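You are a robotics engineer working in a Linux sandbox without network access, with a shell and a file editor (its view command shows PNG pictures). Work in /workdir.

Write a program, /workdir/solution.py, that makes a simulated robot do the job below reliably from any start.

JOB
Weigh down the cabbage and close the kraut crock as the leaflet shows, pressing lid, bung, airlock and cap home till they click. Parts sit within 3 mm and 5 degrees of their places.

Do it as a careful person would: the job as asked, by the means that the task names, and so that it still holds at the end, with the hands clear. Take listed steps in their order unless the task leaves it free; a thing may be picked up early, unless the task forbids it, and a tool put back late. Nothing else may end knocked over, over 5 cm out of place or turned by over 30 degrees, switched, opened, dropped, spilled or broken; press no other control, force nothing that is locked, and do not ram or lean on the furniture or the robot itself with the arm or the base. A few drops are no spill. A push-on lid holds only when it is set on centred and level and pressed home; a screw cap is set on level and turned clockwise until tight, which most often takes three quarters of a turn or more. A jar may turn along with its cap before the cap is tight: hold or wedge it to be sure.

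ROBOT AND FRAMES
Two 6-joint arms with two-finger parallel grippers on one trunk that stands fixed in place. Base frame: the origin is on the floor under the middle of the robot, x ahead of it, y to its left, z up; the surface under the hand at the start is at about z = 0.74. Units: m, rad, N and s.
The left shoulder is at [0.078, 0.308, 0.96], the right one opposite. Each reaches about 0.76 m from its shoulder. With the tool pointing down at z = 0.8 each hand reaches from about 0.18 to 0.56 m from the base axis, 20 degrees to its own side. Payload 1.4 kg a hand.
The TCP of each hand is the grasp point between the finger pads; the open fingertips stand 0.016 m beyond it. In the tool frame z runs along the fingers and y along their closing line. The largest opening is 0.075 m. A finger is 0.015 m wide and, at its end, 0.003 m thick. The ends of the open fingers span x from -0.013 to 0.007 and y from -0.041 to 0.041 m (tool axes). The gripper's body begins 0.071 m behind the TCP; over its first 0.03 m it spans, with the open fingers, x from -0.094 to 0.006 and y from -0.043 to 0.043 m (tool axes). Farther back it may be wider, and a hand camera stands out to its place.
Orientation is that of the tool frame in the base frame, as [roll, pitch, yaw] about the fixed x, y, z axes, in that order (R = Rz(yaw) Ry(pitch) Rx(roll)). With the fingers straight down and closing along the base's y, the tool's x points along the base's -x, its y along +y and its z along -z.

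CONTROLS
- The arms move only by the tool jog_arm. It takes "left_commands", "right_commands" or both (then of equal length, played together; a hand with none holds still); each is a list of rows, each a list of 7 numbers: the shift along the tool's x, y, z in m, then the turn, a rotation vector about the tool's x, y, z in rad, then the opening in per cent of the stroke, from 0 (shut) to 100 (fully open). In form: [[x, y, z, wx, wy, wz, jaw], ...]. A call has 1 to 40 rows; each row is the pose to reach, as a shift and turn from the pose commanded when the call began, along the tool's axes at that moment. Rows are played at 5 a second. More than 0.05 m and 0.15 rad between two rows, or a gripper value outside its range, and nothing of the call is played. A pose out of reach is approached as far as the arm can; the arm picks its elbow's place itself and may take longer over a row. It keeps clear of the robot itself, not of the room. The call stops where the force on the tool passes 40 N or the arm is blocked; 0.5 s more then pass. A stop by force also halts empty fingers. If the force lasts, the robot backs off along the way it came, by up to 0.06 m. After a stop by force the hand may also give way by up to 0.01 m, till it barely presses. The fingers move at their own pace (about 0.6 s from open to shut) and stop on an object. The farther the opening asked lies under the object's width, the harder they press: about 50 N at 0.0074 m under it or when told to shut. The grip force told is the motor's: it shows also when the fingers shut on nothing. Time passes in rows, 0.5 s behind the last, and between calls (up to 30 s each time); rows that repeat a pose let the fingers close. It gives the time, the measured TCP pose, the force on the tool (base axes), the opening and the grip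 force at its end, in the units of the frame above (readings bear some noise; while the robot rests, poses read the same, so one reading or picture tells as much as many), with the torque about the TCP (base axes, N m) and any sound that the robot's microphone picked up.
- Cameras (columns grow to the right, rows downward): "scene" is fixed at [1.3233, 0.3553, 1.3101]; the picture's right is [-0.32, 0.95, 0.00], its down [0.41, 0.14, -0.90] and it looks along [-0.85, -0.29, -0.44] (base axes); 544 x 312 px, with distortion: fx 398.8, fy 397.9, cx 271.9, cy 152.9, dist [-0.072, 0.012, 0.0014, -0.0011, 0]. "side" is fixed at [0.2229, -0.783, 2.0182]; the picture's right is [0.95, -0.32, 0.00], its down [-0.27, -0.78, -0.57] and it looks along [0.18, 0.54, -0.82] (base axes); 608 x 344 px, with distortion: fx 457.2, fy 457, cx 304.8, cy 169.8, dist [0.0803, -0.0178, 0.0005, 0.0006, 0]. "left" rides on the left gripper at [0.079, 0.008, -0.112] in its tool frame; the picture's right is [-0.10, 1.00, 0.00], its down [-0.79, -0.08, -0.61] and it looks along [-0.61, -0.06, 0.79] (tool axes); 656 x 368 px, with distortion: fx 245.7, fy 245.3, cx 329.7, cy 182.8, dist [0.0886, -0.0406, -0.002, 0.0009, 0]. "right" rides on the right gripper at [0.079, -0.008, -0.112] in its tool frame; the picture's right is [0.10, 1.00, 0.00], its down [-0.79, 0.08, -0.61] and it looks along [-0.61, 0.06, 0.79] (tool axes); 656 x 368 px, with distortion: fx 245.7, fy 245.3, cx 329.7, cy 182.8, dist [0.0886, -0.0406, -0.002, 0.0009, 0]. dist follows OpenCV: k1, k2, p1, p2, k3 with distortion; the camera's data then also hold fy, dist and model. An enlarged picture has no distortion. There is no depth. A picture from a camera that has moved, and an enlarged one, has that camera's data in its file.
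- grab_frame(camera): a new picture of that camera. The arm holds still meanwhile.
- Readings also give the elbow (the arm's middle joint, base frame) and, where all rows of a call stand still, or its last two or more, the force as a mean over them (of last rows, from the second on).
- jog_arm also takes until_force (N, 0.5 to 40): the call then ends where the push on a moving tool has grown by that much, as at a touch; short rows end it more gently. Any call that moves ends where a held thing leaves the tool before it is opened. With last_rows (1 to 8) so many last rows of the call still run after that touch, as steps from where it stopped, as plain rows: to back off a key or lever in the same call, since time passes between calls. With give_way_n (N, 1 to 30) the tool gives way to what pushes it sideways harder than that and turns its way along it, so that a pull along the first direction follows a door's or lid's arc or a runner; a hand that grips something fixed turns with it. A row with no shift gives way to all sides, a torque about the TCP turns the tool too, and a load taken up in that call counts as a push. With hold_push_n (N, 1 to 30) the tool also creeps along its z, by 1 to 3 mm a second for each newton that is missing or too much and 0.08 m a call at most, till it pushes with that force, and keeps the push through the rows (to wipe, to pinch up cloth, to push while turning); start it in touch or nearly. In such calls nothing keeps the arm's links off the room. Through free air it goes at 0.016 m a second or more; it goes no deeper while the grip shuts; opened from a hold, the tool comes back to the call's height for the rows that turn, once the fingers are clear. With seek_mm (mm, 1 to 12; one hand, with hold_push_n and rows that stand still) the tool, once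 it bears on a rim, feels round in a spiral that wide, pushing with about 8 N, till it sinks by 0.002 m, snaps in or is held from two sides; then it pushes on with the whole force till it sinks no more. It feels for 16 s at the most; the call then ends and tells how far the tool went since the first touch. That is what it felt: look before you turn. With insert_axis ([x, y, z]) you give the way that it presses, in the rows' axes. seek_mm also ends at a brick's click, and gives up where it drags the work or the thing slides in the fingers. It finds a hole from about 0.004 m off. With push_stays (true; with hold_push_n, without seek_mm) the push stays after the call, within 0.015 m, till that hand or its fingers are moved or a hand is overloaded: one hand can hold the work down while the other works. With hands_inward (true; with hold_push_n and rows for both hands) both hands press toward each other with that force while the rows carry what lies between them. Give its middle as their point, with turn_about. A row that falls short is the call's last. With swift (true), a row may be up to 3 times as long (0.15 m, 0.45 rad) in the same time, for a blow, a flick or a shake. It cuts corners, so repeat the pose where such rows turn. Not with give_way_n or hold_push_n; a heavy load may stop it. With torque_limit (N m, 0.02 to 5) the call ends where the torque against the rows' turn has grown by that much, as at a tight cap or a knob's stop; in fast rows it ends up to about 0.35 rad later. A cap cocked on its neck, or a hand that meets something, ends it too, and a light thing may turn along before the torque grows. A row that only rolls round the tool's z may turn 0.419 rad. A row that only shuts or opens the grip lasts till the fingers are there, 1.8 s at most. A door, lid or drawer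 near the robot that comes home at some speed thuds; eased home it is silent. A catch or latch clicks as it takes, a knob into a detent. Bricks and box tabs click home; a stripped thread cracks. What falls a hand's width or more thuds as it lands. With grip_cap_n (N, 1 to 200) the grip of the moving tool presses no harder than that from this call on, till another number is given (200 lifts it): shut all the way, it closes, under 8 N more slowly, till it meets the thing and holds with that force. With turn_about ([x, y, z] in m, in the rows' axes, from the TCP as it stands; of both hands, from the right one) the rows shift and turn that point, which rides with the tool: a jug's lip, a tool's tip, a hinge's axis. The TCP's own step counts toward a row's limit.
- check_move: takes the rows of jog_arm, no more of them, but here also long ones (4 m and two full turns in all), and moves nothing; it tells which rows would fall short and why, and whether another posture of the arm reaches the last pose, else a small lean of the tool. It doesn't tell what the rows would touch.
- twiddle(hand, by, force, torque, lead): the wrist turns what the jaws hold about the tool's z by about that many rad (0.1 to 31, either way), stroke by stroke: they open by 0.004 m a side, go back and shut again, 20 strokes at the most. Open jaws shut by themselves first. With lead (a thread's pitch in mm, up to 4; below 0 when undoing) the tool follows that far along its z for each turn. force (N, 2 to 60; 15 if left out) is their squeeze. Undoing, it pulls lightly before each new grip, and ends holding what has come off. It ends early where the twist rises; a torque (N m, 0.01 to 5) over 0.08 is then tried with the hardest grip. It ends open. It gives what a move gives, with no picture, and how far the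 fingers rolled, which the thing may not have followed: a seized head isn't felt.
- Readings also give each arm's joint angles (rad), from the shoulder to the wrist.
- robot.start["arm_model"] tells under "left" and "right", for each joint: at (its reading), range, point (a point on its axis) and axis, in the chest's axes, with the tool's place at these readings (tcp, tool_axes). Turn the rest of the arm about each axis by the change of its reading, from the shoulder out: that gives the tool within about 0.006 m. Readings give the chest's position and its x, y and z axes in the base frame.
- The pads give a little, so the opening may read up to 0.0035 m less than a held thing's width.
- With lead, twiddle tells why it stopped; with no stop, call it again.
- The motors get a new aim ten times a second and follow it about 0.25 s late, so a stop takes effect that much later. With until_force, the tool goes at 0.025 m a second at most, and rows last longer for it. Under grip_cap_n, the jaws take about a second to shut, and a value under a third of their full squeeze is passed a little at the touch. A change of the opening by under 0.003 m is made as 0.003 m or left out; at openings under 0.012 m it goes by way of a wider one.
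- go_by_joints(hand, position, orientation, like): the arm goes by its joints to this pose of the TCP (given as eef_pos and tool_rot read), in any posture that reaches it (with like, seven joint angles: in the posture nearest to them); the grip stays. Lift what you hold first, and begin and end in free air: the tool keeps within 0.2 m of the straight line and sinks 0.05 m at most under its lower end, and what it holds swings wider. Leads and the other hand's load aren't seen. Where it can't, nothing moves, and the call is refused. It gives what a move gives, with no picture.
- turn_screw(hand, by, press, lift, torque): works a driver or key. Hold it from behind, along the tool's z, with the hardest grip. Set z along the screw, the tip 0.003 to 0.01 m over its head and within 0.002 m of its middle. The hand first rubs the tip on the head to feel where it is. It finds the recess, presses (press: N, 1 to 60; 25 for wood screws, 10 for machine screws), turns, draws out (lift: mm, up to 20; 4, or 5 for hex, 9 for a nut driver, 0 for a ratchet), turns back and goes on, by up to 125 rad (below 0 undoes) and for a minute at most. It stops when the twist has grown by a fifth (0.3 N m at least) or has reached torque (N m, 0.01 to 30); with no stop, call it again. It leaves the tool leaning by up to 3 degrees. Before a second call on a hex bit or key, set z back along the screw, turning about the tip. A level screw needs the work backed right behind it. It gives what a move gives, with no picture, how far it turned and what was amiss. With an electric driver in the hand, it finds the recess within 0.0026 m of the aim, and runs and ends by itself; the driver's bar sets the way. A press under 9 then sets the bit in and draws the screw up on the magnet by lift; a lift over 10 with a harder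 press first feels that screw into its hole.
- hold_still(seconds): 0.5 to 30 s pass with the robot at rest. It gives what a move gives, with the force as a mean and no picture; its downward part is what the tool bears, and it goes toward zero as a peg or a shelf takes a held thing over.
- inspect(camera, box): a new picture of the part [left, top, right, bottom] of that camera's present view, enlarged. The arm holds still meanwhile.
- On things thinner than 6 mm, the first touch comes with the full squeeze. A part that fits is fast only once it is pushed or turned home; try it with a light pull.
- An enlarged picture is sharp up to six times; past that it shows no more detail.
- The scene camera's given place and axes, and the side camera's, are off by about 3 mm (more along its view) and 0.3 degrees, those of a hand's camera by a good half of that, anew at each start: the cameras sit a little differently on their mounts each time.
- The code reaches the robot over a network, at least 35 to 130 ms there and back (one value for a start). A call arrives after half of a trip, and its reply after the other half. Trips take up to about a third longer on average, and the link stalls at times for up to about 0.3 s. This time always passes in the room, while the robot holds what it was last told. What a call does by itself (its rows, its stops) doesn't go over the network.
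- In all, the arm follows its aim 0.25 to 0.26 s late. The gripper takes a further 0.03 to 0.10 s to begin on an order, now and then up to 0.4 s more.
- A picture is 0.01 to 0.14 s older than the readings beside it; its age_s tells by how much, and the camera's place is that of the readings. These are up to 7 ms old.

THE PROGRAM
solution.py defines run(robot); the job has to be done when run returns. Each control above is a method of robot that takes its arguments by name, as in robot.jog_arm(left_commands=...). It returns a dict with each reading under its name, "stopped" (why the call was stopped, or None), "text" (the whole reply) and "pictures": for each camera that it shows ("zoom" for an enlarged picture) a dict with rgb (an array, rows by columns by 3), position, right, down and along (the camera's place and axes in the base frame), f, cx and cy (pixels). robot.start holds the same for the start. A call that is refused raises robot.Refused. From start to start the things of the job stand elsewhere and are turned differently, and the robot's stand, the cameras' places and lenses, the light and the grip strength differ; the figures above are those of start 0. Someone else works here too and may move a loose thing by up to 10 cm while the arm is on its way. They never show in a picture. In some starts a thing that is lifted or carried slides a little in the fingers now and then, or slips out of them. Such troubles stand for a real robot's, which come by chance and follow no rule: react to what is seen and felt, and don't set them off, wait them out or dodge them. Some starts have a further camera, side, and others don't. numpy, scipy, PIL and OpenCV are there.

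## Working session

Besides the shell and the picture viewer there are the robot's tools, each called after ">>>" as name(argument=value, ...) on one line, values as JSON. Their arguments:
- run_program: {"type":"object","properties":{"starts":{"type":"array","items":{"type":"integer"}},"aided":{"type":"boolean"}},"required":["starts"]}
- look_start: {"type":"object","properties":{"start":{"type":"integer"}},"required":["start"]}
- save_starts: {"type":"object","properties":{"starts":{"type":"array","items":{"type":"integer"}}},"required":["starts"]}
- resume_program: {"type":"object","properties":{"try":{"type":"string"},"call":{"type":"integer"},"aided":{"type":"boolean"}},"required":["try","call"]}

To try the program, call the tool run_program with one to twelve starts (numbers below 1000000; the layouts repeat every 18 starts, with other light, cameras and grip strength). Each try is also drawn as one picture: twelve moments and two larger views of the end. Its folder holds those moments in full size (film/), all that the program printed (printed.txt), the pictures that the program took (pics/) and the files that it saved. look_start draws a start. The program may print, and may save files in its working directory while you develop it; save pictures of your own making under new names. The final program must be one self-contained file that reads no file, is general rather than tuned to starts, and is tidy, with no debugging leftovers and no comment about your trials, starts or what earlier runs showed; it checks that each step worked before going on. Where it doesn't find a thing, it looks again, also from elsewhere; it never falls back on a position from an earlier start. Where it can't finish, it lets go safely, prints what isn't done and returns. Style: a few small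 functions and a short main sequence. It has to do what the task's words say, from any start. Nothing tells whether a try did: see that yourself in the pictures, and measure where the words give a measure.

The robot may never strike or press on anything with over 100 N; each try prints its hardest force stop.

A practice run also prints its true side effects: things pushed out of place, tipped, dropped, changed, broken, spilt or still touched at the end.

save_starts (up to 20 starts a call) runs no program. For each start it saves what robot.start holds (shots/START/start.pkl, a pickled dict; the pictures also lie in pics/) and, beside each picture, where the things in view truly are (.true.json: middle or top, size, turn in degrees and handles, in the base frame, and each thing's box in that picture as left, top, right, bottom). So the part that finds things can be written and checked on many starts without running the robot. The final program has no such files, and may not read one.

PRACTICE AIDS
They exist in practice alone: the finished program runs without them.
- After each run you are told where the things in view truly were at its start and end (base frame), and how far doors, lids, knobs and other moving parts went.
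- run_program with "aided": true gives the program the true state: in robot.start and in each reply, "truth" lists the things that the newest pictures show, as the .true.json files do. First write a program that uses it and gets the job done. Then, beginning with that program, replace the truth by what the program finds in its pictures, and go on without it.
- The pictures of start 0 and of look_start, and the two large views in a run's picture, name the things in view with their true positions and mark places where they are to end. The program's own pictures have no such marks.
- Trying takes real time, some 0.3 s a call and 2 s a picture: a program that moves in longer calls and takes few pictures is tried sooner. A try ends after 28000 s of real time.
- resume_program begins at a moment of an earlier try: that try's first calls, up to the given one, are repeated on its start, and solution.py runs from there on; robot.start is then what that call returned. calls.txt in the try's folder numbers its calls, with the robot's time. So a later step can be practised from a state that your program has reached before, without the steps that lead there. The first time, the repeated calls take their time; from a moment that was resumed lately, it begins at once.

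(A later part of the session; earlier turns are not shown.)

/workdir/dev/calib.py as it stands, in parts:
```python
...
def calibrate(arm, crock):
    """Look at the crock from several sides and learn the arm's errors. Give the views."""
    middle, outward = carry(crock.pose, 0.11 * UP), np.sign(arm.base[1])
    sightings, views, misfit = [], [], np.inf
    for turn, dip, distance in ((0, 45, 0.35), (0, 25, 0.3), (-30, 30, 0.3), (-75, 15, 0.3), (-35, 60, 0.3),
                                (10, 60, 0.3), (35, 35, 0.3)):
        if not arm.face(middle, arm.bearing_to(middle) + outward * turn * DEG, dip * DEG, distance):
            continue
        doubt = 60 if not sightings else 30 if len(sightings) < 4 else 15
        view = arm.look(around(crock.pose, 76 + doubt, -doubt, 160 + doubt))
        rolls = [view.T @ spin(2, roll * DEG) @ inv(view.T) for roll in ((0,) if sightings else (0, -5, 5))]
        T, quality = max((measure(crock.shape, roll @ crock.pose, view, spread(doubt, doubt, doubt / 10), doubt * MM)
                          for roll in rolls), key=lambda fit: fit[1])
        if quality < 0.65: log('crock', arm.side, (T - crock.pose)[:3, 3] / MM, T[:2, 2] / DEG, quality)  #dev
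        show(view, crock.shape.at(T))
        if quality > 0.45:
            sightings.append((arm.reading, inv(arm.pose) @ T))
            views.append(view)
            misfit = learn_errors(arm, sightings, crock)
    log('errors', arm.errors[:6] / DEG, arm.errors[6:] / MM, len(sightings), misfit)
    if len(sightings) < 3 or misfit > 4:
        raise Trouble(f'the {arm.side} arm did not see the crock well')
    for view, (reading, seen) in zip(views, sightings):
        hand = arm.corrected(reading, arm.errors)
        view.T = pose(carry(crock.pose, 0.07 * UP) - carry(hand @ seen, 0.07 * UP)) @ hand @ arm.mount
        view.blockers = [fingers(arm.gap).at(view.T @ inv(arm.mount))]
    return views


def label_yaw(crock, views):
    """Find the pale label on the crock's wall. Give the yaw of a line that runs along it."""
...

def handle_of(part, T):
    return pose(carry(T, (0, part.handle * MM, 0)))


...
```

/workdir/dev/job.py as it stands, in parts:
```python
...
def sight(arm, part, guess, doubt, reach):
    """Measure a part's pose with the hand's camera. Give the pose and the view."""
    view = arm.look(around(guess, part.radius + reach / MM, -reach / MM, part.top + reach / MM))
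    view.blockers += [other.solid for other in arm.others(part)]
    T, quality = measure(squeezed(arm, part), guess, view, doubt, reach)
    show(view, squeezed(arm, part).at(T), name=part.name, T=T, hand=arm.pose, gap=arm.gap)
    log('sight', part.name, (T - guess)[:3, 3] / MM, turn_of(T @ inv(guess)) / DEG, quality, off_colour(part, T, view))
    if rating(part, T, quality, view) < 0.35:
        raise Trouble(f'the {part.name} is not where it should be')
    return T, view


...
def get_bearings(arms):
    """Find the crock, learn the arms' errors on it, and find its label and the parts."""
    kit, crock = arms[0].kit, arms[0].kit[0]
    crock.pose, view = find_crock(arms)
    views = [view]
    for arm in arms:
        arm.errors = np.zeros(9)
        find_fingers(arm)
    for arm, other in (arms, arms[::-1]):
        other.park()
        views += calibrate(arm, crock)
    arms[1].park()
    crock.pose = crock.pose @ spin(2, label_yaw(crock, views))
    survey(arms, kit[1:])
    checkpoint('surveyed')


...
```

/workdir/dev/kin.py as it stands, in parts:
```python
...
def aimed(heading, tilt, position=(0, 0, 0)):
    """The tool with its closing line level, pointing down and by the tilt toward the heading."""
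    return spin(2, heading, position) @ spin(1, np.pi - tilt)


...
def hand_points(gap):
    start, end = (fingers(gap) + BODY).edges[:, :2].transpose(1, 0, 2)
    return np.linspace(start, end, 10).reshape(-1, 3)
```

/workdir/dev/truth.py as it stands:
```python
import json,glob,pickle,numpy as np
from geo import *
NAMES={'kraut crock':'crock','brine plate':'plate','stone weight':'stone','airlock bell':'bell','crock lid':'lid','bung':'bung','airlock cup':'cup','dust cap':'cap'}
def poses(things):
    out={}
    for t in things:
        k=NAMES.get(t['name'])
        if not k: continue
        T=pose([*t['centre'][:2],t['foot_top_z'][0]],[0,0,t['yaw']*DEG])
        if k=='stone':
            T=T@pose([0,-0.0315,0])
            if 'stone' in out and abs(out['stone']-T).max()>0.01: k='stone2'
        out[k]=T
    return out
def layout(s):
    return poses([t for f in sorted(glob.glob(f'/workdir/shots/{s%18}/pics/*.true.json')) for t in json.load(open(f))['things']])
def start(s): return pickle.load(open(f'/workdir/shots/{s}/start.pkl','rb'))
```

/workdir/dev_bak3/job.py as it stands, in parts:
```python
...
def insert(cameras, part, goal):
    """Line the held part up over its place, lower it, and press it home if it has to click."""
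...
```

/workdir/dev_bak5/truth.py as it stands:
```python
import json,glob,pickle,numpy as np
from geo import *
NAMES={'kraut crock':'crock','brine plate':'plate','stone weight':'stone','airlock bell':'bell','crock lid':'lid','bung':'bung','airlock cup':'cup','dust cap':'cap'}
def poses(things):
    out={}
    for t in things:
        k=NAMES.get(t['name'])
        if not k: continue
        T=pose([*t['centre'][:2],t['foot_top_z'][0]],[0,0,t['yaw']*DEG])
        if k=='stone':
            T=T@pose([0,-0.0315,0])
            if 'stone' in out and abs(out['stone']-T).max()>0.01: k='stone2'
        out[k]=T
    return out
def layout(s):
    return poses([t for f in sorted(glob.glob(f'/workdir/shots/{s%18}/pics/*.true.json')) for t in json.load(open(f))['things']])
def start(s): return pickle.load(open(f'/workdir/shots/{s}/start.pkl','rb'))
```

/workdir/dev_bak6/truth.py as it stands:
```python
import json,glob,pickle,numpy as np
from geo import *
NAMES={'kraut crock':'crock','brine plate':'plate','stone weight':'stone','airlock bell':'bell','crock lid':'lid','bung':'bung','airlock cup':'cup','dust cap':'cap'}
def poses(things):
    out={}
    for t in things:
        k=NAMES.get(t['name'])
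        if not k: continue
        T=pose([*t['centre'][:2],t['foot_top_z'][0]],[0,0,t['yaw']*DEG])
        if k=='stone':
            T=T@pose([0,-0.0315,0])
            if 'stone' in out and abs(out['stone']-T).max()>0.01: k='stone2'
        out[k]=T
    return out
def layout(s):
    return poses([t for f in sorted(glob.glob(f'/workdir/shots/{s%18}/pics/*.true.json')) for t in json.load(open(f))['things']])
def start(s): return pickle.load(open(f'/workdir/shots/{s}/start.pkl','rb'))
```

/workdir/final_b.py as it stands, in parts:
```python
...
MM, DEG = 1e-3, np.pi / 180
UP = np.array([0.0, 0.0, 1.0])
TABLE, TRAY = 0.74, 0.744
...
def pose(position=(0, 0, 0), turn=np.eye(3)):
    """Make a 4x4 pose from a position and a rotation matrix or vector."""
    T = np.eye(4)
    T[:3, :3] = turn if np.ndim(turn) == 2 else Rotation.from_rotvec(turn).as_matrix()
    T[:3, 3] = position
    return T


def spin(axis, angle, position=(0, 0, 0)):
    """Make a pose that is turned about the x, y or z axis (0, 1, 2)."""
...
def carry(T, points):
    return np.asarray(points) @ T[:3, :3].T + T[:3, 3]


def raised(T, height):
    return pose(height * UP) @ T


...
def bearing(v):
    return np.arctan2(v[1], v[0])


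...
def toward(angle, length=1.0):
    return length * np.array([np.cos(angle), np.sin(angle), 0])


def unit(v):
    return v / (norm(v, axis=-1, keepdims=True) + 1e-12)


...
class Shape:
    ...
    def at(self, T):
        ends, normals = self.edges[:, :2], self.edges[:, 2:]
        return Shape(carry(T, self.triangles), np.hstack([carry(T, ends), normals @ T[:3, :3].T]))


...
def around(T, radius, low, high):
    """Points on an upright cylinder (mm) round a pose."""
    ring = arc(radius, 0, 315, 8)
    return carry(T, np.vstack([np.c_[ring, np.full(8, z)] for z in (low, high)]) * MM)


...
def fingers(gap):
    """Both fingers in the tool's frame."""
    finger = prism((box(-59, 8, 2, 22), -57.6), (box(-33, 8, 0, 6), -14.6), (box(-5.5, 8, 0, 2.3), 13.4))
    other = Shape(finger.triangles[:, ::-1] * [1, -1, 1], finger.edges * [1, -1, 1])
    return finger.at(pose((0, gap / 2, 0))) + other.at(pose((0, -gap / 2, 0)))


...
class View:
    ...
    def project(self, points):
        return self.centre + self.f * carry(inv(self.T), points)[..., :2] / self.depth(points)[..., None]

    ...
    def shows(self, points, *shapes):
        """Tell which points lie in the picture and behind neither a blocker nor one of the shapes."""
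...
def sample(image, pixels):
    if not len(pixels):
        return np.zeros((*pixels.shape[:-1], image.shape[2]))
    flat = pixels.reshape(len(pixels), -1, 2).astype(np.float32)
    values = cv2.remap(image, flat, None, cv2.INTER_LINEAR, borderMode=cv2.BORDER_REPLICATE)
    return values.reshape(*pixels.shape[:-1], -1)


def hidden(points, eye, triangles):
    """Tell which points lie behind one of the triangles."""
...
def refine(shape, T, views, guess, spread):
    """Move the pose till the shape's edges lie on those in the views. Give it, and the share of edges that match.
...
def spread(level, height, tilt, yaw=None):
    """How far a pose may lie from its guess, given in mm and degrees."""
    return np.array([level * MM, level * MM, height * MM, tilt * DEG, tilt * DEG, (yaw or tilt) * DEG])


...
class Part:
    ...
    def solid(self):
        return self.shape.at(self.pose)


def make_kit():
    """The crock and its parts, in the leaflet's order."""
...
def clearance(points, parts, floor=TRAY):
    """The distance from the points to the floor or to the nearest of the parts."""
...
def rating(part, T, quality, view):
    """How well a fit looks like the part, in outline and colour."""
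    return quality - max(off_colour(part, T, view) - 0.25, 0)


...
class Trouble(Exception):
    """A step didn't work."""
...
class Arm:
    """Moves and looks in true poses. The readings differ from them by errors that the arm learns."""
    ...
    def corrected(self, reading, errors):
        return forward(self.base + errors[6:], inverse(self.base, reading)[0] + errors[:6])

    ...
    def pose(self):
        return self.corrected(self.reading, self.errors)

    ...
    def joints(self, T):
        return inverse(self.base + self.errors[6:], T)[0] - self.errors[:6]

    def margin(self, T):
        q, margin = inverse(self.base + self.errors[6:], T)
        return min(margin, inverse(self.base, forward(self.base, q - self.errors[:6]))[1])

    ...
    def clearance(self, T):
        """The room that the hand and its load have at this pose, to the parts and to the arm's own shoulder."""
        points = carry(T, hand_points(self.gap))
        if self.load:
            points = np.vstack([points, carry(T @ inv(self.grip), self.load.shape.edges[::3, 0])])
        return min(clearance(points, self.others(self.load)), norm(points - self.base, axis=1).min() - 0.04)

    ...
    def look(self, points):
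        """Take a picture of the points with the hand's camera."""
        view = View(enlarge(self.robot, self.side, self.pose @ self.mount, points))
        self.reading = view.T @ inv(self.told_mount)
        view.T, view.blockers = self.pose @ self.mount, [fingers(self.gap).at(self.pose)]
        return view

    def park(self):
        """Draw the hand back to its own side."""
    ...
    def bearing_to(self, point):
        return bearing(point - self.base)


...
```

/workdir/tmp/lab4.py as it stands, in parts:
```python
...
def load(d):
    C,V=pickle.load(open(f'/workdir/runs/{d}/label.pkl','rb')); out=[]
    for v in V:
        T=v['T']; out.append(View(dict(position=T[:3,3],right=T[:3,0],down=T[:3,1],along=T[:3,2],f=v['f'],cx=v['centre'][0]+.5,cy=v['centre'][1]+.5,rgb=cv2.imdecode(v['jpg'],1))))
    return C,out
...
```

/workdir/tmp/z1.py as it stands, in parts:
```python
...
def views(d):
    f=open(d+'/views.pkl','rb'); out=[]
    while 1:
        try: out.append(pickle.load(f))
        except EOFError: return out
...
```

View /workdir/tmp/lab.png

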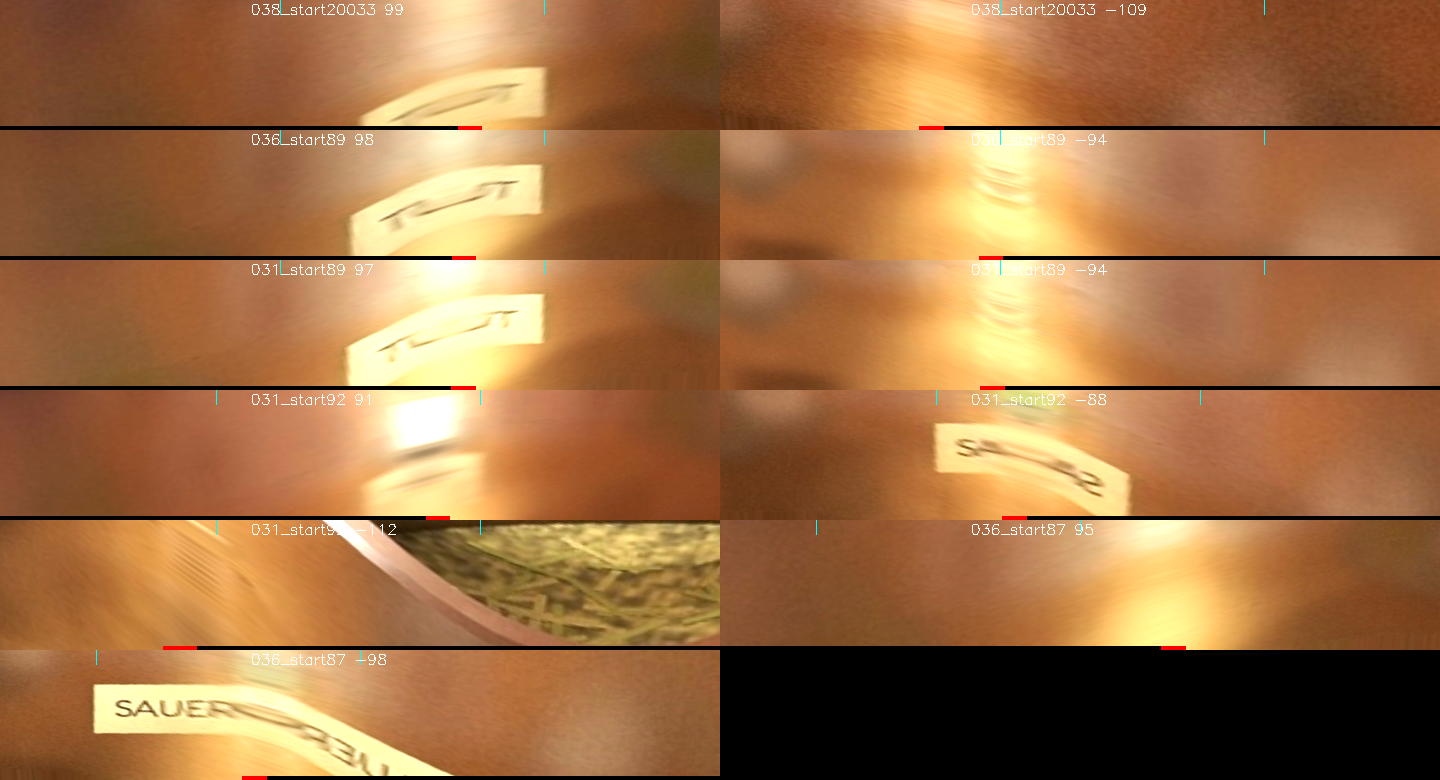

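```bash
cd /workdir && head -12 runs/038_start20033/log.txt; for d in runs/036_* runs/038_*; do grep -h "misfits" $d/log.txt | tr '\n' ' '; echo; done; ls runs/038_start20033/*.jpg | head -16 | tr '\n' ' '
```

```text
[2] spot [554.5 -57.4 740.6] 0.719 0.709 0.089
[3] fingers left [ 1.2 -0.   0.3] 0.509
[4] fingers right [0.2 2.7 4. ] 0.485
[19]  misfits [ 1.8  0.5  0.8 15.4  1.   1.   0.8]
[19] errors [-0.1  0.6 -0.  -4.1 -0.6 -1.4] [-18.7   0.9   4.2] 7 0.961
[34]  misfits [1.  1.  0.7 0.7 1.6 0.9 0.5]
[34] errors [ 0.1  0.4 -0.3 -5.5  0.7 -3.5] [-23.4   2.    2.8] 7 0.871
[35] label 443 -0.002
[37] survey plate 0.79 [626.8 175.6 744. ] stone 0.79 [473.1 228.  742.5] stone 0.78 [475.6 117.  740.7]
[39] survey plate 0.79 [626.8 175.6 744. ] stone 0.79 [473.1 228.  742.5] stone 0.78 [475.6 117.  740.7] lid 0.71 [ 639.3 -311.9  742.3] bung 0.76 [ 505.1 -253.5  743.5] cup 0.57 [ 500.8 -323.4  742.6] bell 0.84 [ 536.7 -389.2  743.9] cap 0.90 [ 559.9 -445.8  743.6]
[39] checkpoint surveyed
[39] plan plate left 45.0 0.016 6.2 [554.5 -57.4 845. ]
[19]  misfits [0.7 1.2 1.  0.6 0.6 0.7 0.8] [34]  misfits [0.7 1.4 1.2 0.8 0.5 0.9 0.6] 
[19]  misfits [1.1 0.9 0.7 0.8 0.6 0.5 0.8] [34]  misfits [0.6 1.  1.1 1.4 0.4 0.7 0.8] 
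[19]  misfits [0.5 2.  1.6 2.2 0.9 1.  1.2] 
[19]  misfits [1.1 1.1 0.9 0.9 1.4 0.6 0.6] [34]  misfits [0.5 0.6 0.8 0.9 0.5 0.7 0.8] 
[19]  misfits [1.  1.1 0.4 1.2 0.9 0.5 1. ] [34]  misfits [0.8 0.8 1.3 1.1 0.6 0.3 1.4] 
[19]  misfits [0.5 1.  0.4 1.4 0.5 0.5 1. ] [34]  misfits [1.2 2.  0.5 1.1 0.7 0.4 0.8] 
[19]  misfits [1.7 1.4 0.4 0.8 1.2 0.6 0.8] [34]  misfits [1.1 0.6 2.  5.5 1.9 1.5 0.8] 
[19]  misfits [0.8 1.1 2.2 2.7 1.  0.6 0.9] 
[19]  misfits [ 0.4  0.9  2.  11.9  0.8  0.4  0.9] 
[19]  misfits [0.6 0.8 0.9 0.7 0.9 0.7 1.2] [34]  misfits [1.  0.4 1.1 2.  0.6 0.6 0.7] 
[19]  misfits [0.8 1.  1.2 1.3 0.3 0.7 1.3] [34]  misfits [1.2 0.6 0.9 0.9 0.6 0.7 0.7] 
[19]  misfits [1.7 1.8 1.3 0.9 5.2 0.8 1.2] [34]  misfits [1.2 1.3 1.5 1.1 0.4 0.9 1.3] 
[21]  misfits [0.9 0.7 1.  1.2 0.6 0.6 0.7] [36]  misfits [1.2 1.3 0.9 1.7 0.4 1.  1.7] 
[19]  misfits [0.8 0.5 1.2 0.7 0.5 0.9 1.1] [34]  misfits [0.5 1.6 0.8 0.9 0.5 0.9 0.5] 
[19]  misfits [ 1.8  0.5  0.8 15.4  1.   1.   0.8] [34]  misfits [1.  1.  0.7 0.7 1.6 0.9 0.5] 
[19]  misfits [1.3 1.4 0.5 1.  0.8 0.6 0.9] [34]  misfits [0.6 0.7 1.2 1.2 1.5 0.3 1.4] 
runs/038_start20033/v007_001.jpg runs/038_start20033/v009_002.jpg runs/038_start20033/v011_003.jpg runs/038_start20033/v013_004.jpg runs/038_start20033/v015_005.jpg runs/038_start20033/v017_006.jpg runs/038_start20033/v019_007.jpg runs/038_start20033/v022_008.jpg runs/038_start20033/v024_009.jpg runs/038_start20033/v026_010.jpg runs/038_start20033/v028_011.jpg runs/038_start20033/v030_012.jpg runs/038_start20033/v032_013.jpg runs/038_start20033/v034_014.jpg runs/038_start20033/v037_015.jpg runs/038_start20033/v039_016.jpg 
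```

```bash
cd /workdir && cat > tmp/lab5.py <<'EOF'
import sys,types,builtins
sys.path.insert(0,'/workdir/dev')
builtins.log=builtins.show=lambda *a,**k:None
import truth
from job import *
np.set_printoptions(precision=2,suppress=True,linewidth=200)
def face(self, point, heading, dip, distance, bank):
    def cost(option):
        return abs(option[0]) + abs(option[1]) + 0.7 * abs(option[2]) + 250 * option[3]
    options = product(range(-75, 76, 15), (0, -10, -20, 10), (0, -15, 15, -30, 30), (0, 0.04, 0.08, 0.14, 0.22))
    for turn, steeper, aside, farther in sorted(options, key=cost):
        down = dip + steeper * DEG
        eye = point - (distance + farther) * (toward(heading + turn * DEG, np.cos(down)) - np.sin(down) * UP)
        T = aimed(heading + (turn + aside) * DEG, 69 * DEG - down, eye) @ pose(turn=bank*self.mount[:3,2]) @ pose(-self.mount[:3, 3])
        if T[2, 3] > TABLE + 0.11 and self.margin(T) > 0.15 and self.clearance(T) > 0.055:
            return T
for turn,dip,dist,bank in ((-115,25,0.25,40),(-115,25,0.25,-40),(-115,25,0.25,70),(-115,25,0.25,-70)):
  print(turn,dip,dist,bank)
  for s in (17,2,14,7):
    kit=make_kit(); kit[0].pose=pose(truth.layout(s)['crock'][:3,3]); crock=kit[0]
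    rob=types.SimpleNamespace(start=truth.start(s))
    out=[]
    for side in('left','right'):
        arm=Arm(rob,side,kit); sg=np.sign(arm.base[1])
        middle=carry(crock.pose,0.08*UP)
        T=face(arm,middle,arm.bearing_to(middle)+sg*turn*DEG,dip*DEG,dist,bank*DEG*sg)
        if T is not None:
            e=(T@arm.mount)[:3,3]-crock.pose[:3,3]; b=bearing(crock.pose[:3,3])
            ahead=(carry(T,hand_points(0.075))-crock.pose[:3,3])@toward(b)
            out.append(f'{side} bearing {(np.degrees(bearing(e)-b)+180)%360-180:.0f} r {norm(e[:2]):.2f} z {e[2]:.2f} ahead {ahead.max():.2f} q {arm.joints(T)[3:]}')
        else: out.append('none')
    print('  ',s,*out,sep=' | ')
EOF
python3 tmp/lab5.py
```

```text
-115 25 0.25 40
   | 17 | left bearing 80 r 0.30 z 0.22 ahead 0.08 q [0.68 0.89 1.82] | right bearing -63 r 0.30 z 0.22 ahead 0.17 q [ 0.79 -0.9  -1.84]
   | 2 | left bearing 63 r 0.30 z 0.22 ahead 0.16 q [0.85 0.89 1.83] | right bearing -79 r 0.30 z 0.22 ahead 0.08 q [ 0.66 -0.9  -1.84]
   | 14 | left bearing 81 r 0.30 z 0.22 ahead 0.08 q [0.67 0.9  1.84] | right bearing -82 r 0.30 z 0.22 ahead 0.07 q [ 0.81 -0.87 -1.77]
   | 7 | left bearing 70 r 0.30 z 0.22 ahead 0.16 q [0.42 0.9  1.86] | right bearing -108 r 0.29 z 0.11 ahead -0.01 q [-0.05 -0.82 -1.01]
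-115 25 0.25 -40
   | 17 | left bearing 110 r 0.29 z 0.11 ahead 0.05 q [1.37 1.23 0.99] | right bearing -108 r 0.29 z 0.11 ahead 0.06 q [ 1.3  -1.22 -1.15]
   | 2 | left bearing 108 r 0.29 z 0.11 ahead 0.06 q [1.3  1.22 1.11] | right bearing -109 r 0.29 z 0.11 ahead 0.05 q [ 1.33 -1.23 -1.03]
   | 14 | left bearing 111 r 0.29 z 0.11 ahead 0.04 q [1.33 1.23 1.01] | right bearing -112 r 0.29 z 0.11 ahead 0.05 q [ 0.56 -1.17 -0.25]
   | 7 | left bearing 100 r 0.28 z 0.16 ahead 0.12 q [1.3  1.01 1.27] | none
-115 25 0.25 70
   | 17 | left bearing 65 r 0.30 z 0.22 ahead 0.16 q [-0.05  1.    1.81] | right bearing -63 r 0.30 z 0.22 ahead 0.17 q [-0.16 -1.04 -1.86]
   | 2 | left bearing 63 r 0.30 z 0.22 ahead 0.16 q [-0.13  1.03  1.85] | right bearing -49 r 0.29 z 0.11 ahead 0.22 q [-0.74 -1.37 -1.12]
   | 14 | left bearing 51 r 0.29 z 0.11 ahead 0.22 q [-0.69  1.37  1.13] | right bearing -67 r 0.30 z 0.22 ahead 0.14 q [ 0.1  -0.97 -1.78]
   | 7 | left bearing 70 r 0.32 z 0.17 ahead 0.16 q [-0.94  1.21  1.64] | right bearing -108 r 0.30 z 0.22 ahead -0.02 q [-0.18 -0.6  -1.55]
-115 25 0.25 -70
   | 17 | left bearing 110 r 0.28 z 0.16 ahead 0.09 q [ 0.45  1.29 -0.34] | right bearing -108 r 0.30 z 0.22 ahead 0.09 q [ 1.1  -1.2  -0.06]
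   | 2 | left bearing 108 r 0.30 z 0.22 ahead 0.09 q [1.09 1.2  0.  ] | right bearing -109 r 0.30 z 0.22 ahead 0.08 q [ 1.12 -1.19  0.08]
   | 14 | left bearing 111 r 0.28 z 0.16 ahead 0.08 q [ 0.45  1.29 -0.31] | right bearing -112 r 0.29 z 0.11 ahead 0.07 q [-0.2  -1.35  0.74]
   | 7 | left bearing 115 r 0.24 z 0.25 ahead 0.08 q [1.33 1.01 0.54] | none
```

```bash
cd /workdir && grep -n "sight\|TROUBLE\|plan\|placed\|grip" runs/038_start20022/log.txt | head -30; for d in 038_start20016 038_start20032; do echo $d; grep -B3 "TROUBLE" runs/$d/log.txt | head -20; done; cat tmp/mont.py
```

```text
12:[39] plan plate left 45.0 0.016 5.5 [555.4   0.2 845. ]
13:[42] sight plate [3.5 0.2 0.2] [0.4 0.1 0. ] 0.851 0.358
14:[44] sight plate [0.3 1.  0.2] [ 0.3  0.1 -0.9] 0.825 0.399
16:[49] grip plate 15.0 [ 0.4  0.4 -0.9]
17:[51] sight plate [-0.1  0.   0.5] [ 0.2  0.  -0.1] 0.832 0.525
63:[85] placed plate [-0.5 -1.6 -0. ] [0.  0.  0.1]
65:[85] plan plate right 45.0 0.016 5.6 [556.1   0.  847.2]
66:[88] sight plate [-1.6 -1.6 -0.8] [-0.  0.  0.] 0.927 0.069
67:[90] sight plate [ 0.6 -0.1  0.3] [ 0. -0. -0.] 0.950 1.0
68:[90] TROUBLE the plate is not where it should be
74:[102] plan plate right 45.0 0.016 5.6 [556.1   0.  847.2]
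75:[105] sight plate [ 0.9 -0.1 -0.4] [0.  0.1 0.2] 0.913 0.053
76:[107] sight plate [0. 0. 0.] [0. 0. 0.] 0.000 1.0
77:[107] TROUBLE the plate is not where it should be
83:[119] plan plate right 45.0 0.016 5.6 [556.1   0.  847.2]
84:[122] sight plate [ 0.4  0.8 -0.2] [-0.  0.  0.] 0.916 0.048
85:[124] sight plate [-1.2  1.5  0.7] [ 0. -0. -0.] 0.904 1.0
86:[124] TROUBLE the plate is not where it should be
93:[138] plan plate right 45.0 0.016 5.6 [556.1   0.  847.2]
94:[141] sight plate [ 0.6 -0.1  0. ] [0.  0.  0.2] 0.926 0.052
95:[143] sight plate [-0.6 -0.1  0.6] [ 0. -0. -0.] 0.912 1.0
96:[143] TROUBLE the plate is not where it should be
102:[155] plan plate right 45.0 0.016 5.6 [556.1   0.  847.2]
103:[158] sight plate [ 0.1  0.3 -0.1] [ 0.  0. -0.] 0.913 0.050
104:[160] sight plate [0. 0. 0.] [0. 0. 0.] 0.000 1.0
105:[160] TROUBLE the plate is not where it should be
111:[172] plan plate right 45.0 0.016 5.6 [556.1   0.  847.2]
112:[175] sight plate [-0.7  0.4 -0.2] [-0.  0.  0.] 0.915 0.040
113:[177] sight plate [-1.4  1.3  0.6] [-0. -0.  0.] 0.897 1.0
114:[177] TROUBLE the plate is not where it should be
038_start20016
[78] plan plate right 45.0 0.016 5.5 [556.9  11.8 845.8]
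[81] sight plate [ 1.1 -1.  -0.4] [-0.1 -0.   0.1] 0.896 0.055
[83] sight plate [-0.6 -0.1  0.2] [ 0.  -0.1 -0. ] 0.930 1.0
[83] TROUBLE the plate is not where it should be
038_start20032
[80] plan plate left 45.0 0.016 5.5 [556.7  49.5 845.7]
[82] sight plate [ 1.6  2.3 -0. ] [ 0.  -0.  -0.2] 0.937 0.107
[84] sight plate [-0.4 -0.5  0.2] [ 0.  -0.   0.1] 0.884 1.0
[84] TROUBLE the plate is not where it should be
--
[143] sight stone [ 0.1 -1.2 -0.5] [ 0.7  0.4 -0.2] 0.632 0.028
[146]  settle 1 [ 0.4 -0.8 -0.2]
[147] grip stone 39.4 [ 0.  -0.4 -1.2]
[148] TROUBLE the left arm stopped in row 5 (left hand): the held thing left the tool; the commanded pose is now the measured one
import sys,cv2,numpy as np
def mont(out,files,cols,scale=1.0):
    ims=[cv2.imread(f) for f in files]
    h=max(i.shape[0] for i in ims); w=max(i.shape[1] for i in ims)
    L=[]
    for f,i in zip(files,ims):
        c=np.zeros((h,w,3),np.uint8); c[:i.shape[0],:i.shape[1]]=i
        c=cv2.resize(c,None,fx=scale,fy=scale,interpolation=cv2.INTER_CUBIC if scale>1 else cv2.INTER_AREA)
        cv2.putText(c,f.split('/')[-1][:-4],(3,14),0,0.5,(0,0,255),1); L.append(c)
    while len(L)%cols: L.append(L[0]*0)
    cv2.imwrite(out,np.vstack([np.hstack(L[i:i+cols]) for i in range(0,len(L),cols)]))
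if __name__=='__main__':
    mont(sys.argv[1],sys.argv[4:],int(sys.argv[2]),float(sys.argv[3]))
```

```bash
cd /workdir && python3 tmp/mont.py tmp/m.png 3 0.8 runs/038_start20022/v088* runs/038_start20022/v090* runs/038_start20022/v107* runs/038_start20032/v082* runs/038_start20032/v084* runs/038_start20022/v042*; for d in 038_start20016 038_start20032 038_start20019 038_start73; do echo $d; grep "sight\|plan\|placed\|TROUBLE" runs/$d/log.txt | sed -n 1,34p | cut -c1-110 | grep -A4 "plan .* 8[45].\.\|TROUBLE" | tail -22; done | head -70
```

```text
038_start20016
[106] sight plate [-1.3 -0.1  0.6] [-0.1  0.1  0.2] 0.739 0.117
[135] placed plate [-0.9 -0.7 -0. ] [-0.2 -0.1 -0. ]
[135] plan stone left 30.0 0.040 7.1 [557.2  13.9 848.8]
[138] sight stone [-1.3 -3.1  0.4] [ 0.2 -0.   0.4] 0.744 0.027
[140] sight stone [-0.1  0.7  0.7] [ 0.2 -0.1  0.2] 0.756 0.020
[146] sight stone [ 0.5  0.1 -0.4] [ 1.  -0.4  0.2] 0.659 0.111
[184] placed stone [-1.2  1.  -0. ] [ 0.3  0.6 -0.3]
[184] plan stone right 40.0 0.012 4.9 [557.3  12.4 849.1]
[187] sight stone [ 0.9 -1.2  0.5] [-0.2 -0.3  0.5] 0.802 0.088
[189] sight stone [-1.3  2.   0.2] [-0.2  0.   0.3] 0.780 0.086
[194] sight stone [ 0.4  1.9 -1.5] [ 0.3  0.1 -0.1] 0.686 0.037
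[223] placed stone [ 0.3 -0.2 -0. ] [-0.8  0.4  0.4]
[223] plan stone left 45.0 0.040 7.5 [558.9  12.  849.5]
[226] sight stone [-5.   1.9  0.9] [-0.2  0.2 -1.9] 0.581 0.088
[228] sight stone [ 1.6 -1.4  0.5] [-0.3  0.3  1.2] 0.682 0.069
[234] sight stone [ 1.3 -0.1  1.3] [0.  0.6 0.9] 0.631 0.058
[276] placed stone [ 1.3 -0.6 -0. ] [-0.9 -0.9  0.6]
--
[277] plan stone right 45.0 0.012 5.9 [556.8  11.8 849.1]
[280] sight stone [ 0.4 -1.3  0. ] [ 0.1 -0.4  1.4] 0.848 0.120
[282] sight stone [-1.   1.8  0.1] [-0.2  0.1  0.1] 0.839 0.119
[287] sight stone [ 0.2  2.3 -1.3] [ 0.7 -0.4 -0.2] 0.627 0.040
038_start20032
[107] sight plate [ 0.3 -1.2  0.2] [-0.1 -0.   0.1] 0.945 0.156
[139] placed plate [ 0.2 -0.8 -0. ] [ 0.2 -0.1 -0. ]
[139] plan stone left 45.0 0.040 7.4 [556.7  49.2 849.9]
[141] sight stone [-2.   1.1  2.1] [ 0.3  0.5 -0.3] 0.614 0.010
[143] sight stone [ 0.1 -1.2 -0.5] [ 0.7  0.4 -0.2] 0.632 0.028
[148] TROUBLE the left arm stopped in row 5 (left hand): the held thing left the tool; the commanded pose is n
[165] plan stone left 45.0 0.040 7.4 [556.7  49.2 849.9]
[168] sight stone [-2.1  1.6  1.2] [ 0.3  0.4 -0.5] 0.620 0.010
[170] sight stone [ 0.6 -1.7  0.2] [ 0.7  0.4 -0.1] 0.626 0.029
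[176] sight stone [ 0.5 -2.4  1. ] [-0.4  0.7  0. ] 0.594 0.026
[216] placed stone [ 0.3  1.1 -0.1] [-1.   0.5  2.4]
[216] plan stone left 30.0 0.040 7.1 [557.9  51.6 850.1]
[218] sight stone [ 0.9 -0.3  0.5] [ 0.2 -0.   0.6] 0.767 0.116
[220] sight stone [ 0.2 -1.6  0.6] [ 0.1 -0.1 -0.1] 0.757 0.107
[227] sight stone [-0.1 -0.8 -0.6] [ 0.8 -0.2 -0. ] 0.658 0.050
[260] placed stone [ 0.7  1.2 -0. ] [ 0.3 -0.3  0.4]
--
[261] plan stone right 45.0 0.012 7.7 [557.7  51.7 849.7]
[264] sight stone [ 0.  -3.2 -0.6] [-0.5 -0.3 -0.3] 0.766 0.052
[266] sight stone [-1.3  0.8  0.8] [-0.1 -0.1  0.4] 0.759 0.038
[272] sight stone [ 1.1  5.5 -1. ] [ 0.2 -0.3 -0.1] 0.653 0.050
[309] placed stone [-0.2 -1.  -0. ] [-1.3  0.3 -0.2]
038_start20019
[79] placed plate [ 2.2 -0.1  0. ] [-0.1  0.  -0. ]
[79] plan plate left 45.0 0.016 5.4 [541.2  23.2 845.6]
[81] sight plate [2.7 1.6 0.3] [ 0.  -0.  -0.3] 0.873 0.117
[83] sight plate [-1.   0.4  0.1] [-0.  -0.  -0.1] 0.876 0.100
[88] sight plate [-1.   0.8  1.1] [0.3 0.5 0.7] 0.572 0.183
[112] placed plate [ 1.2 -0.   0. ] [-0.1  0.1  0. ]
[112] plan stone left 45.0 0.012 5.8 [541.3  22.7 849.7]
[114] sight stone [ 0.7 -1.1  1.3] [-0.   0.2  0.1] 0.705 0.107
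[116] sight stone [-0.9 -0.   0.5] [0.2 0.3 0. ] 0.660 0.099
[121] sight stone [-0.3 -0.7 -0.1] [ 0.8  0.4 -0. ] 0.739 0.103
[153] placed stone [-1. -0. -0.] [-0.   0.8 -0.4]
[153] plan stone right 40.0 0.012 5.2 [542.7  25.  850.3]
[156] sight stone [ 0.2 -2.2 -0.2] [-0.1 -0.3 -0. ] 0.852 0.114
[158] sight stone [ 0.2  0.3 -0.1] [-0.3  0.1  0.1] 0.838 0.061
[164] sight stone [ 0.7 -0.  -0.1] [ 0.4 -0.4 -0.1] 0.674 0.099
[196] placed stone [1.3 0.4 0. ] [-0.8  0.5  0.2]
--
[220] plan stone right 40.0 0.012 4.4 [540.8  26.3 849.6]
[223] sight stone [ 4.2  5.9 -0.5] [0.1 0.5 0.2] 0.726 0.042
[225] sight stone [-0.3 -0.5  0.4] [0.3 0.6 0.2] 0.715 0.032
[231] sight stone [-0.2  1.2  0.2] [ 0.4  0.6 -0.1] 0.673 0.036
[271] placed stone [ 0.9 -0.1 -0. ] [-1.4 -0.5  0.1]
038_start73
```

View /workdir/tmp/m.png

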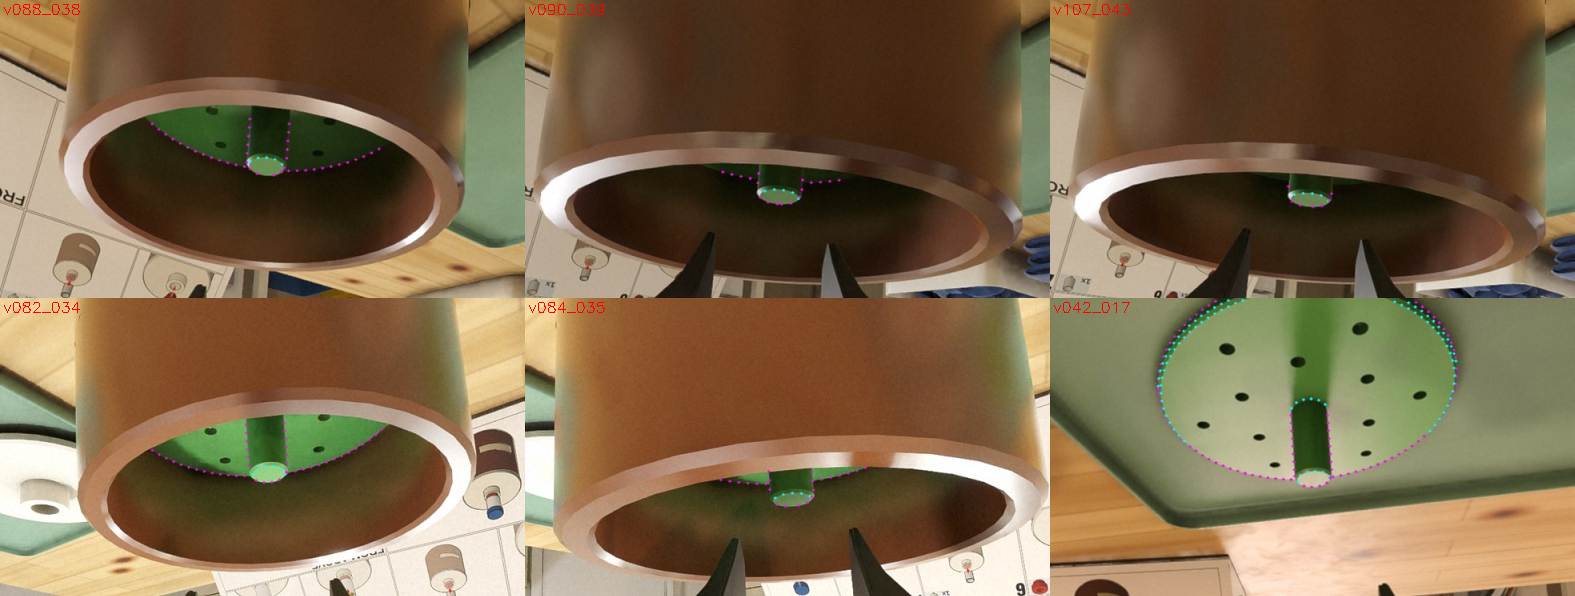

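```bash
cd /workdir && for f in runs/*/log.txt; do grep -B2 "TROUBLE.*left the tool" $f | cut -c1-90 | tr '\n' '|' | sed "s#^#$(echo $f | cut -d/ -f2) #"; grep -q "TROUBLE.*left the tool" $f && echo; done; echo; grep -h "left the tool" runs/*/printed.txt | cut -c1-80 | sort | uniq -c; echo; cat runs/03[2-8]*/printed.txt | cut -c1-70 | sort | uniq -c | sort -rn | head -20
```

```text
025_start44 [185]  settle 1 [ 0.4  0.  -0.5]|[186] grip lid 41.1 40.8 [-1.1 -0.6 -2.5]|[187] TROUBLE the right arm stopped in row 5 (right hand): the held thing left the tool; t|
027_start57 [48]  settle 2 [-0.4 -0.2 -1.1]|[49] grip plate 15.1 41.8 [ 0.1 -0.1 -0.7]|[50] TROUBLE the left arm stopped in row 5 (left hand): the held thing left the tool; the |--|[105]  settle 0 [ 0.6 -0.4  0.6]|[106] grip stone 11.5 39.1 [0.2 0.5 0.2]|[107] TROUBLE the left arm stopped in row 5 (left hand): the held thing left the tool; the|
028_start64 [122]  settle 0 [ 0.3 -0.3  0.5]|[123] grip stone 39.4 [ 0.1 -0.6 -1.5]|[124] TROUBLE the left arm stopped in row 5 (left hand): the held thing left the tool; the|
031_start80 [187]  settle 1 [0.5 0.2 0.2]|[188] grip lid 40.9 [ 0.2 -0.3  0. ]|[189] TROUBLE the right arm stopped in row 5 (right hand): the held thing left the tool; t|
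031_start95 [47]  settle 1 [ 0.5  0.5 -1.3]|[48] grip plate 14.9 [ 0.7  0.1 -1. ]|[49] TROUBLE the left arm stopped in row 5 (left hand): the held thing left the tool; the |
036_start3010 [99]  settle 3 [-0.3 -0.1  0.2]|[100] grip stone 39.4 [ 0.1 -0.1  0.6]|[101] TROUBLE the left arm stopped in row 5 (left hand): the held thing left the tool; the|
036_start70 [263] sight lid [ 0.7 -0.2  0.2] [-0.3  0.1 -0.1] 0.792 0.040|[263] checkpoint holding lid|[264] TROUBLE the right arm stopped in row 4 (right hand): the held thing left the tool; t|
038_start20032 [146]  settle 1 [ 0.4 -0.8 -0.2]|[147] grip stone 39.4 [ 0.  -0.4 -1.2]|[148] TROUBLE the left arm stopped in row 5 (left hand): the held thing left the tool; the|
038_start20033 [185]  settle 1 [ 0.2 -0.6 -0.3]|[186] grip stone 11.2 [ 0.7 -1.4 -0.5]|[187] TROUBLE the right arm stopped in row 4 (right hand): the held thing left the tool; t|

      1 Looking again, as the left arm stopped in row 4 (left hand): the held thing left
      8 Looking again, as the left arm stopped in row 5 (left hand): the held thing left
      2 Looking again, as the right arm stopped in row 3 (right hand): the held thing le
      2 Looking again, as the right arm stopped in row 4 (right hand): the held thing le
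      2 Looking again, as the right arm stopped in row 5 (right hand): the held thing le

     39 The crock is weighed down and closed.
     12 Looking again, as the plate is not where it should be.
      7 Looking again, as no arm can bring the bell to its place.
      6 []
      6 Looking again, as the stone is not where it should be.
      4 Looking again, as the lid is not where it should be.
      4 Looking again, as the left arm stopped in row 5 (left hand): the held 
      2 Stopped, as the left arm fell short. Not fitted: plate, stone, stone, 
      2 Looking again, as the right arm stopped in row 4 (right hand): the hel
      2 Looking again, as the right arm stopped in row 3 (right hand): the hel
      2 Looking again, as the left arm fell short.
      1 right [356. -92. 942.] hands apart 376
      1 right [319. -83. 942.] hands apart 381
      1 right [305. -95. 931.] hands apart 356
      1 right [ 592. -226.  921.] hands apart 555
      1 right [ 542. -209.  921.] hands apart 554
      1 right [ 511. -162.  908.] hands apart 409
      1 right [ 500. -236.  932.] hands apart 556
      1 right [ 481. -327.  920.] hands apart 554
      1 right [ 458. -149.  908.] hands apart 411
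```

```bash
cd /workdir && cat > tmp/lab6.py <<'EOF'
import sys,glob
sys.path.insert(0,'/workdir/tmp')
from lab4 import *
for f in sorted(glob.glob('/workdir/runs/03[68]*/label.pkl')):
    d=f.split('/')[3]; C,V=load(d); s=int(d.split('start')[1]); yaw=np.degrees(bearing(truth.layout(s)['crock'][:3,0]))-90
    z=np.arange(30,105,0.5); res=[]
    for i,v in enumerate(V):
        for e in (-30,30):
            o=toward((yaw+e)*DEG); P=C[:3,3]+0.076*o+z[:,None]*MM*UP
            if o@unit(v.T[:3,3]-P[70])>0.2 and v.shows(P).all():
                b=np.log(sample(v.smooth,v.project(P)[None])[0,:,2]); g=np.gradient(b)
                res.append(f'{i}:{z[g.argmax()]:.0f}-{z[g.argmin()]:.0f}'); break
    print(d,*res)
EOF
python3 tmp/lab6.py
```

```text
036_start1008 0:60-84 1:58-84 2:58-84 3:59-84 4:59-83 5:74-84 6:58-84 8:56-84 9:59-84 13:59-84
036_start3010 0:59-84 10:58-84 12:58-84
036_start4003 0:75-85 1:58-84 7:59-84 8:60-84 9:58-83 10:58-83 11:58-82 12:60-84
036_start70 1:59-84 2:60-84 3:59-84 4:58-83 6:58-84 7:59-84 8:59-84 9:59-84 10:59-84 11:57-82 12:101-99 14:59-84
036_start73 0:59-84 8:58-84 9:59-84 10:58-82 12:102-84 13:58-84
036_start87 10:58-84
036_start89 4:58-83
036_start97 1:59-84 2:60-84 8:59-84 10:58-82 11:57-82 12:60-84
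038_start20005 1:59-84 2:60-84 6:103-82 8:59-84 10:56-82 11:58-82 12:59-84
038_start20016 1:59-84 2:59-84 3:59-84 5:74-83 7:60-84 8:58-84 9:60-84 13:58-84
038_start20019 0:59-84 10:59-84
038_start20022 0:60-84 1:56-84 2:59-84 3:59-84 4:59-84 6:58-84 7:74-73 8:58-84 9:60-84 10:59-84 12:58-83 14:58-84
038_start20030 0:59-84 10:59-84
038_start20032 1:59-84 2:59-84 3:59-84 4:58-83 6:59-84 7:59-84 8:59-85 9:59-84 10:59-84 14:58-84
038_start20033 4:42-66
038_start73 0:59-84 8:59-84 9:59-84 10:58-83 11:59-84 12:102-84 13:59-83
```

```bash
cd /workdir && cp -r dev dev_bak7 && python3 - <<'EOF'
import re
p='/workdir/dev/calib.py'; s=open(p).read()
old=s[s.index("    for view, (reading, seen) in zip(views, sightings):"):s.index("def handle_of")]
new='''    for view, (reading, _) in zip(views, sightings):
        view.T = arm.corrected(reading, arm.errors) @ arm.mount
        view.blockers = [fingers(arm.gap).at(view.T @ inv(arm.mount))]
    return views


def label_scores(crock, views):
    """Tell for each degree round the crock how well the views fit a pale label whose middle is there."""
    outward = np.array([toward(angle) for angle in np.arange(360) * DEG])
    wall = 0.076 * outward + np.array([62, 64, 79, 81, 49, 54, 89, 94])[:, None, None] * MM * UP
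    paleness, weight = np.zeros(360), np.full(360, 1e-6)
    for view in views:
        rows = carry(refine(crock.shape, crock.pose, [view], crock.pose, spread(2, 2, 0.3))[0], wall)
        blue = np.log(sample(view.smooth, view.project(rows))[..., 2])
        facing = np.sum(outward * unit(view.T[:3, 3] - rows[2]), 1).clip(0)
        seen = view.shows(rows[[4, 7]]).all(0) * np.clip(facing - 0.1, 0, 1) ** 2
        paleness += seen * np.clip((blue[:4].mean(0) - blue[4:].mean(0)) / (0.1 + 0.4 * facing), 0, 1)
        weight += seen
    evidence = (paleness - 0.5 * weight) / (weight + 0.02)
    return sum(np.roll(evidence, shift) for shift in range(-33, 34))


def find_label(arms, crock, views):
    """Give the yaw of a line that runs along the crock's label. If too little of it shows, look farther round."""
    middle, scores = carry(crock.pose, 0.08 * UP), label_scores(crock, views)
    for arm in arms:
        log('label', np.argmax(scores) + 90, scores.max())
        heading = arm.bearing_to(middle) - np.sign(arm.base[1]) * 105 * DEG
        if scores.max() < 2.5 and arm.face(middle, heading, 30 * DEG, 0.22):
            views.append(arm.look(around(crock.pose, 90, -15, 175)))
            arm.park()
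            scores = label_scores(crock, views)
    log('label', np.argmax(scores) + 90, scores.max())
    import pickle; pickle.dump((crock.pose, [dict(T=v.T, f=v.f, centre=v.centre, blockers=[], info={}, jpg=cv2.imencode('.jpg', v.rgb)[1]) for v in views]), open('label.pkl', 'wb'))  #dev
    if scores.max() < 0.5:
        print('The label is out of sight, so the stones are laid by the side of the crock that could not be seen.')
    return (np.argmax(scores) + 90) * DEG


'''
s=s.replace(old,new); open(p,'w').write(s)
p='/workdir/dev/job.py'; s=open(p).read()
s=s.replace("spin(2, label_yaw(crock, views))","spin(2, find_label(arms, crock, views))")
s=s.replace('''    """Measure a part's pose with the hand's camera. Give the pose and the view."""''','''    """Measure a part's pose with the hand's camera, unless the crock's wall hides it. Give the pose and the view."""''')
s=s.replace('''    if rating(part, T, quality, view) < 0.35:
        raise Trouble(f'the {part.name} is not where it should be')
    return T, view
''','''    if rating(part, T, quality, view) > 0.35:
        return T, view
    if hidden(around(guess, part.radius, 0, 5), view.T[:3, 3], arm.kit[0].solid.triangles).mean() > 0.7:
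        return guess, view
    raise Trouble(f'the {part.name} is not where it should be')
''')
open(p,'w').write(s)
EOF
cat > tmp/lab7.py <<'EOF'
import sys,glob,builtins
sys.path.insert(0,'/workdir/tmp')
builtins.log=builtins.show=lambda *a,**k:None
from lab4 import *
from calib import *
out=[]
for f in sorted(glob.glob('/workdir/runs/03*/label.pkl')):
    d=f.split('/')[3]; C,V=load(d); s=int(d.split('start')[1]); yaw=np.degrees(bearing(truth.layout(s)['crock'][:3,0]))-90
    if d=='038_start20033': V[4].T=raised(V[4].T,0.0155)
    crock=make_kit()[0]; crock.pose=C
    sc=label_scores(crock,V); out.append(f'{d}({s%18}) {(sc.argmax()-yaw+180)%360-180:.0f} {sc.max():.1f}')
print(' | '.join(out))
EOF
time python3 tmp/lab7.py
```

```text
031_start80(8) 0 33.0 | 031_start81(9) 0 33.2 | 031_start82(10) -1 21.4 | 031_start83(11) 0 33.2 | 031_start84(12) -1 33.0 | 031_start85(13) 0 33.0 | 031_start87(15) 0 12.7 | 031_start89(17) -1 3.7 | 031_start92(2) 0 3.0 | 031_start93(3) -1 30.1 | 031_start95(5) 0 32.7 | 031_start96(6) 0 33.0 | 033_start1008(0) -1 33.1 | 033_start3010(4) -1 20.5 | 033_start4003(7) 0 33.1 | 036_start1008(0) -1 33.1 | 036_start3010(4) -1 20.5 | 036_start4003(7) 1 33.1 | 036_start70(16) 0 33.0 | 036_start73(1) 0 33.0 | 036_start87(15) -1 13.0 | 036_start89(17) -1 3.6 | 036_start97(7) 1 33.2 | 038_start20005(7) 0 33.2 | 038_start20016(0) 1 33.0 | 038_start20019(3) -1 24.9 | 038_start20022(6) -1 33.1 | 038_start20030(14) 0 19.7 | 038_start20032(16) 0 33.0 | 038_start20033(17) 0 3.4 | 038_start73(1) 0 33.0
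real	0m46.699s
user	1m17.480s
sys	0m0.454s
```

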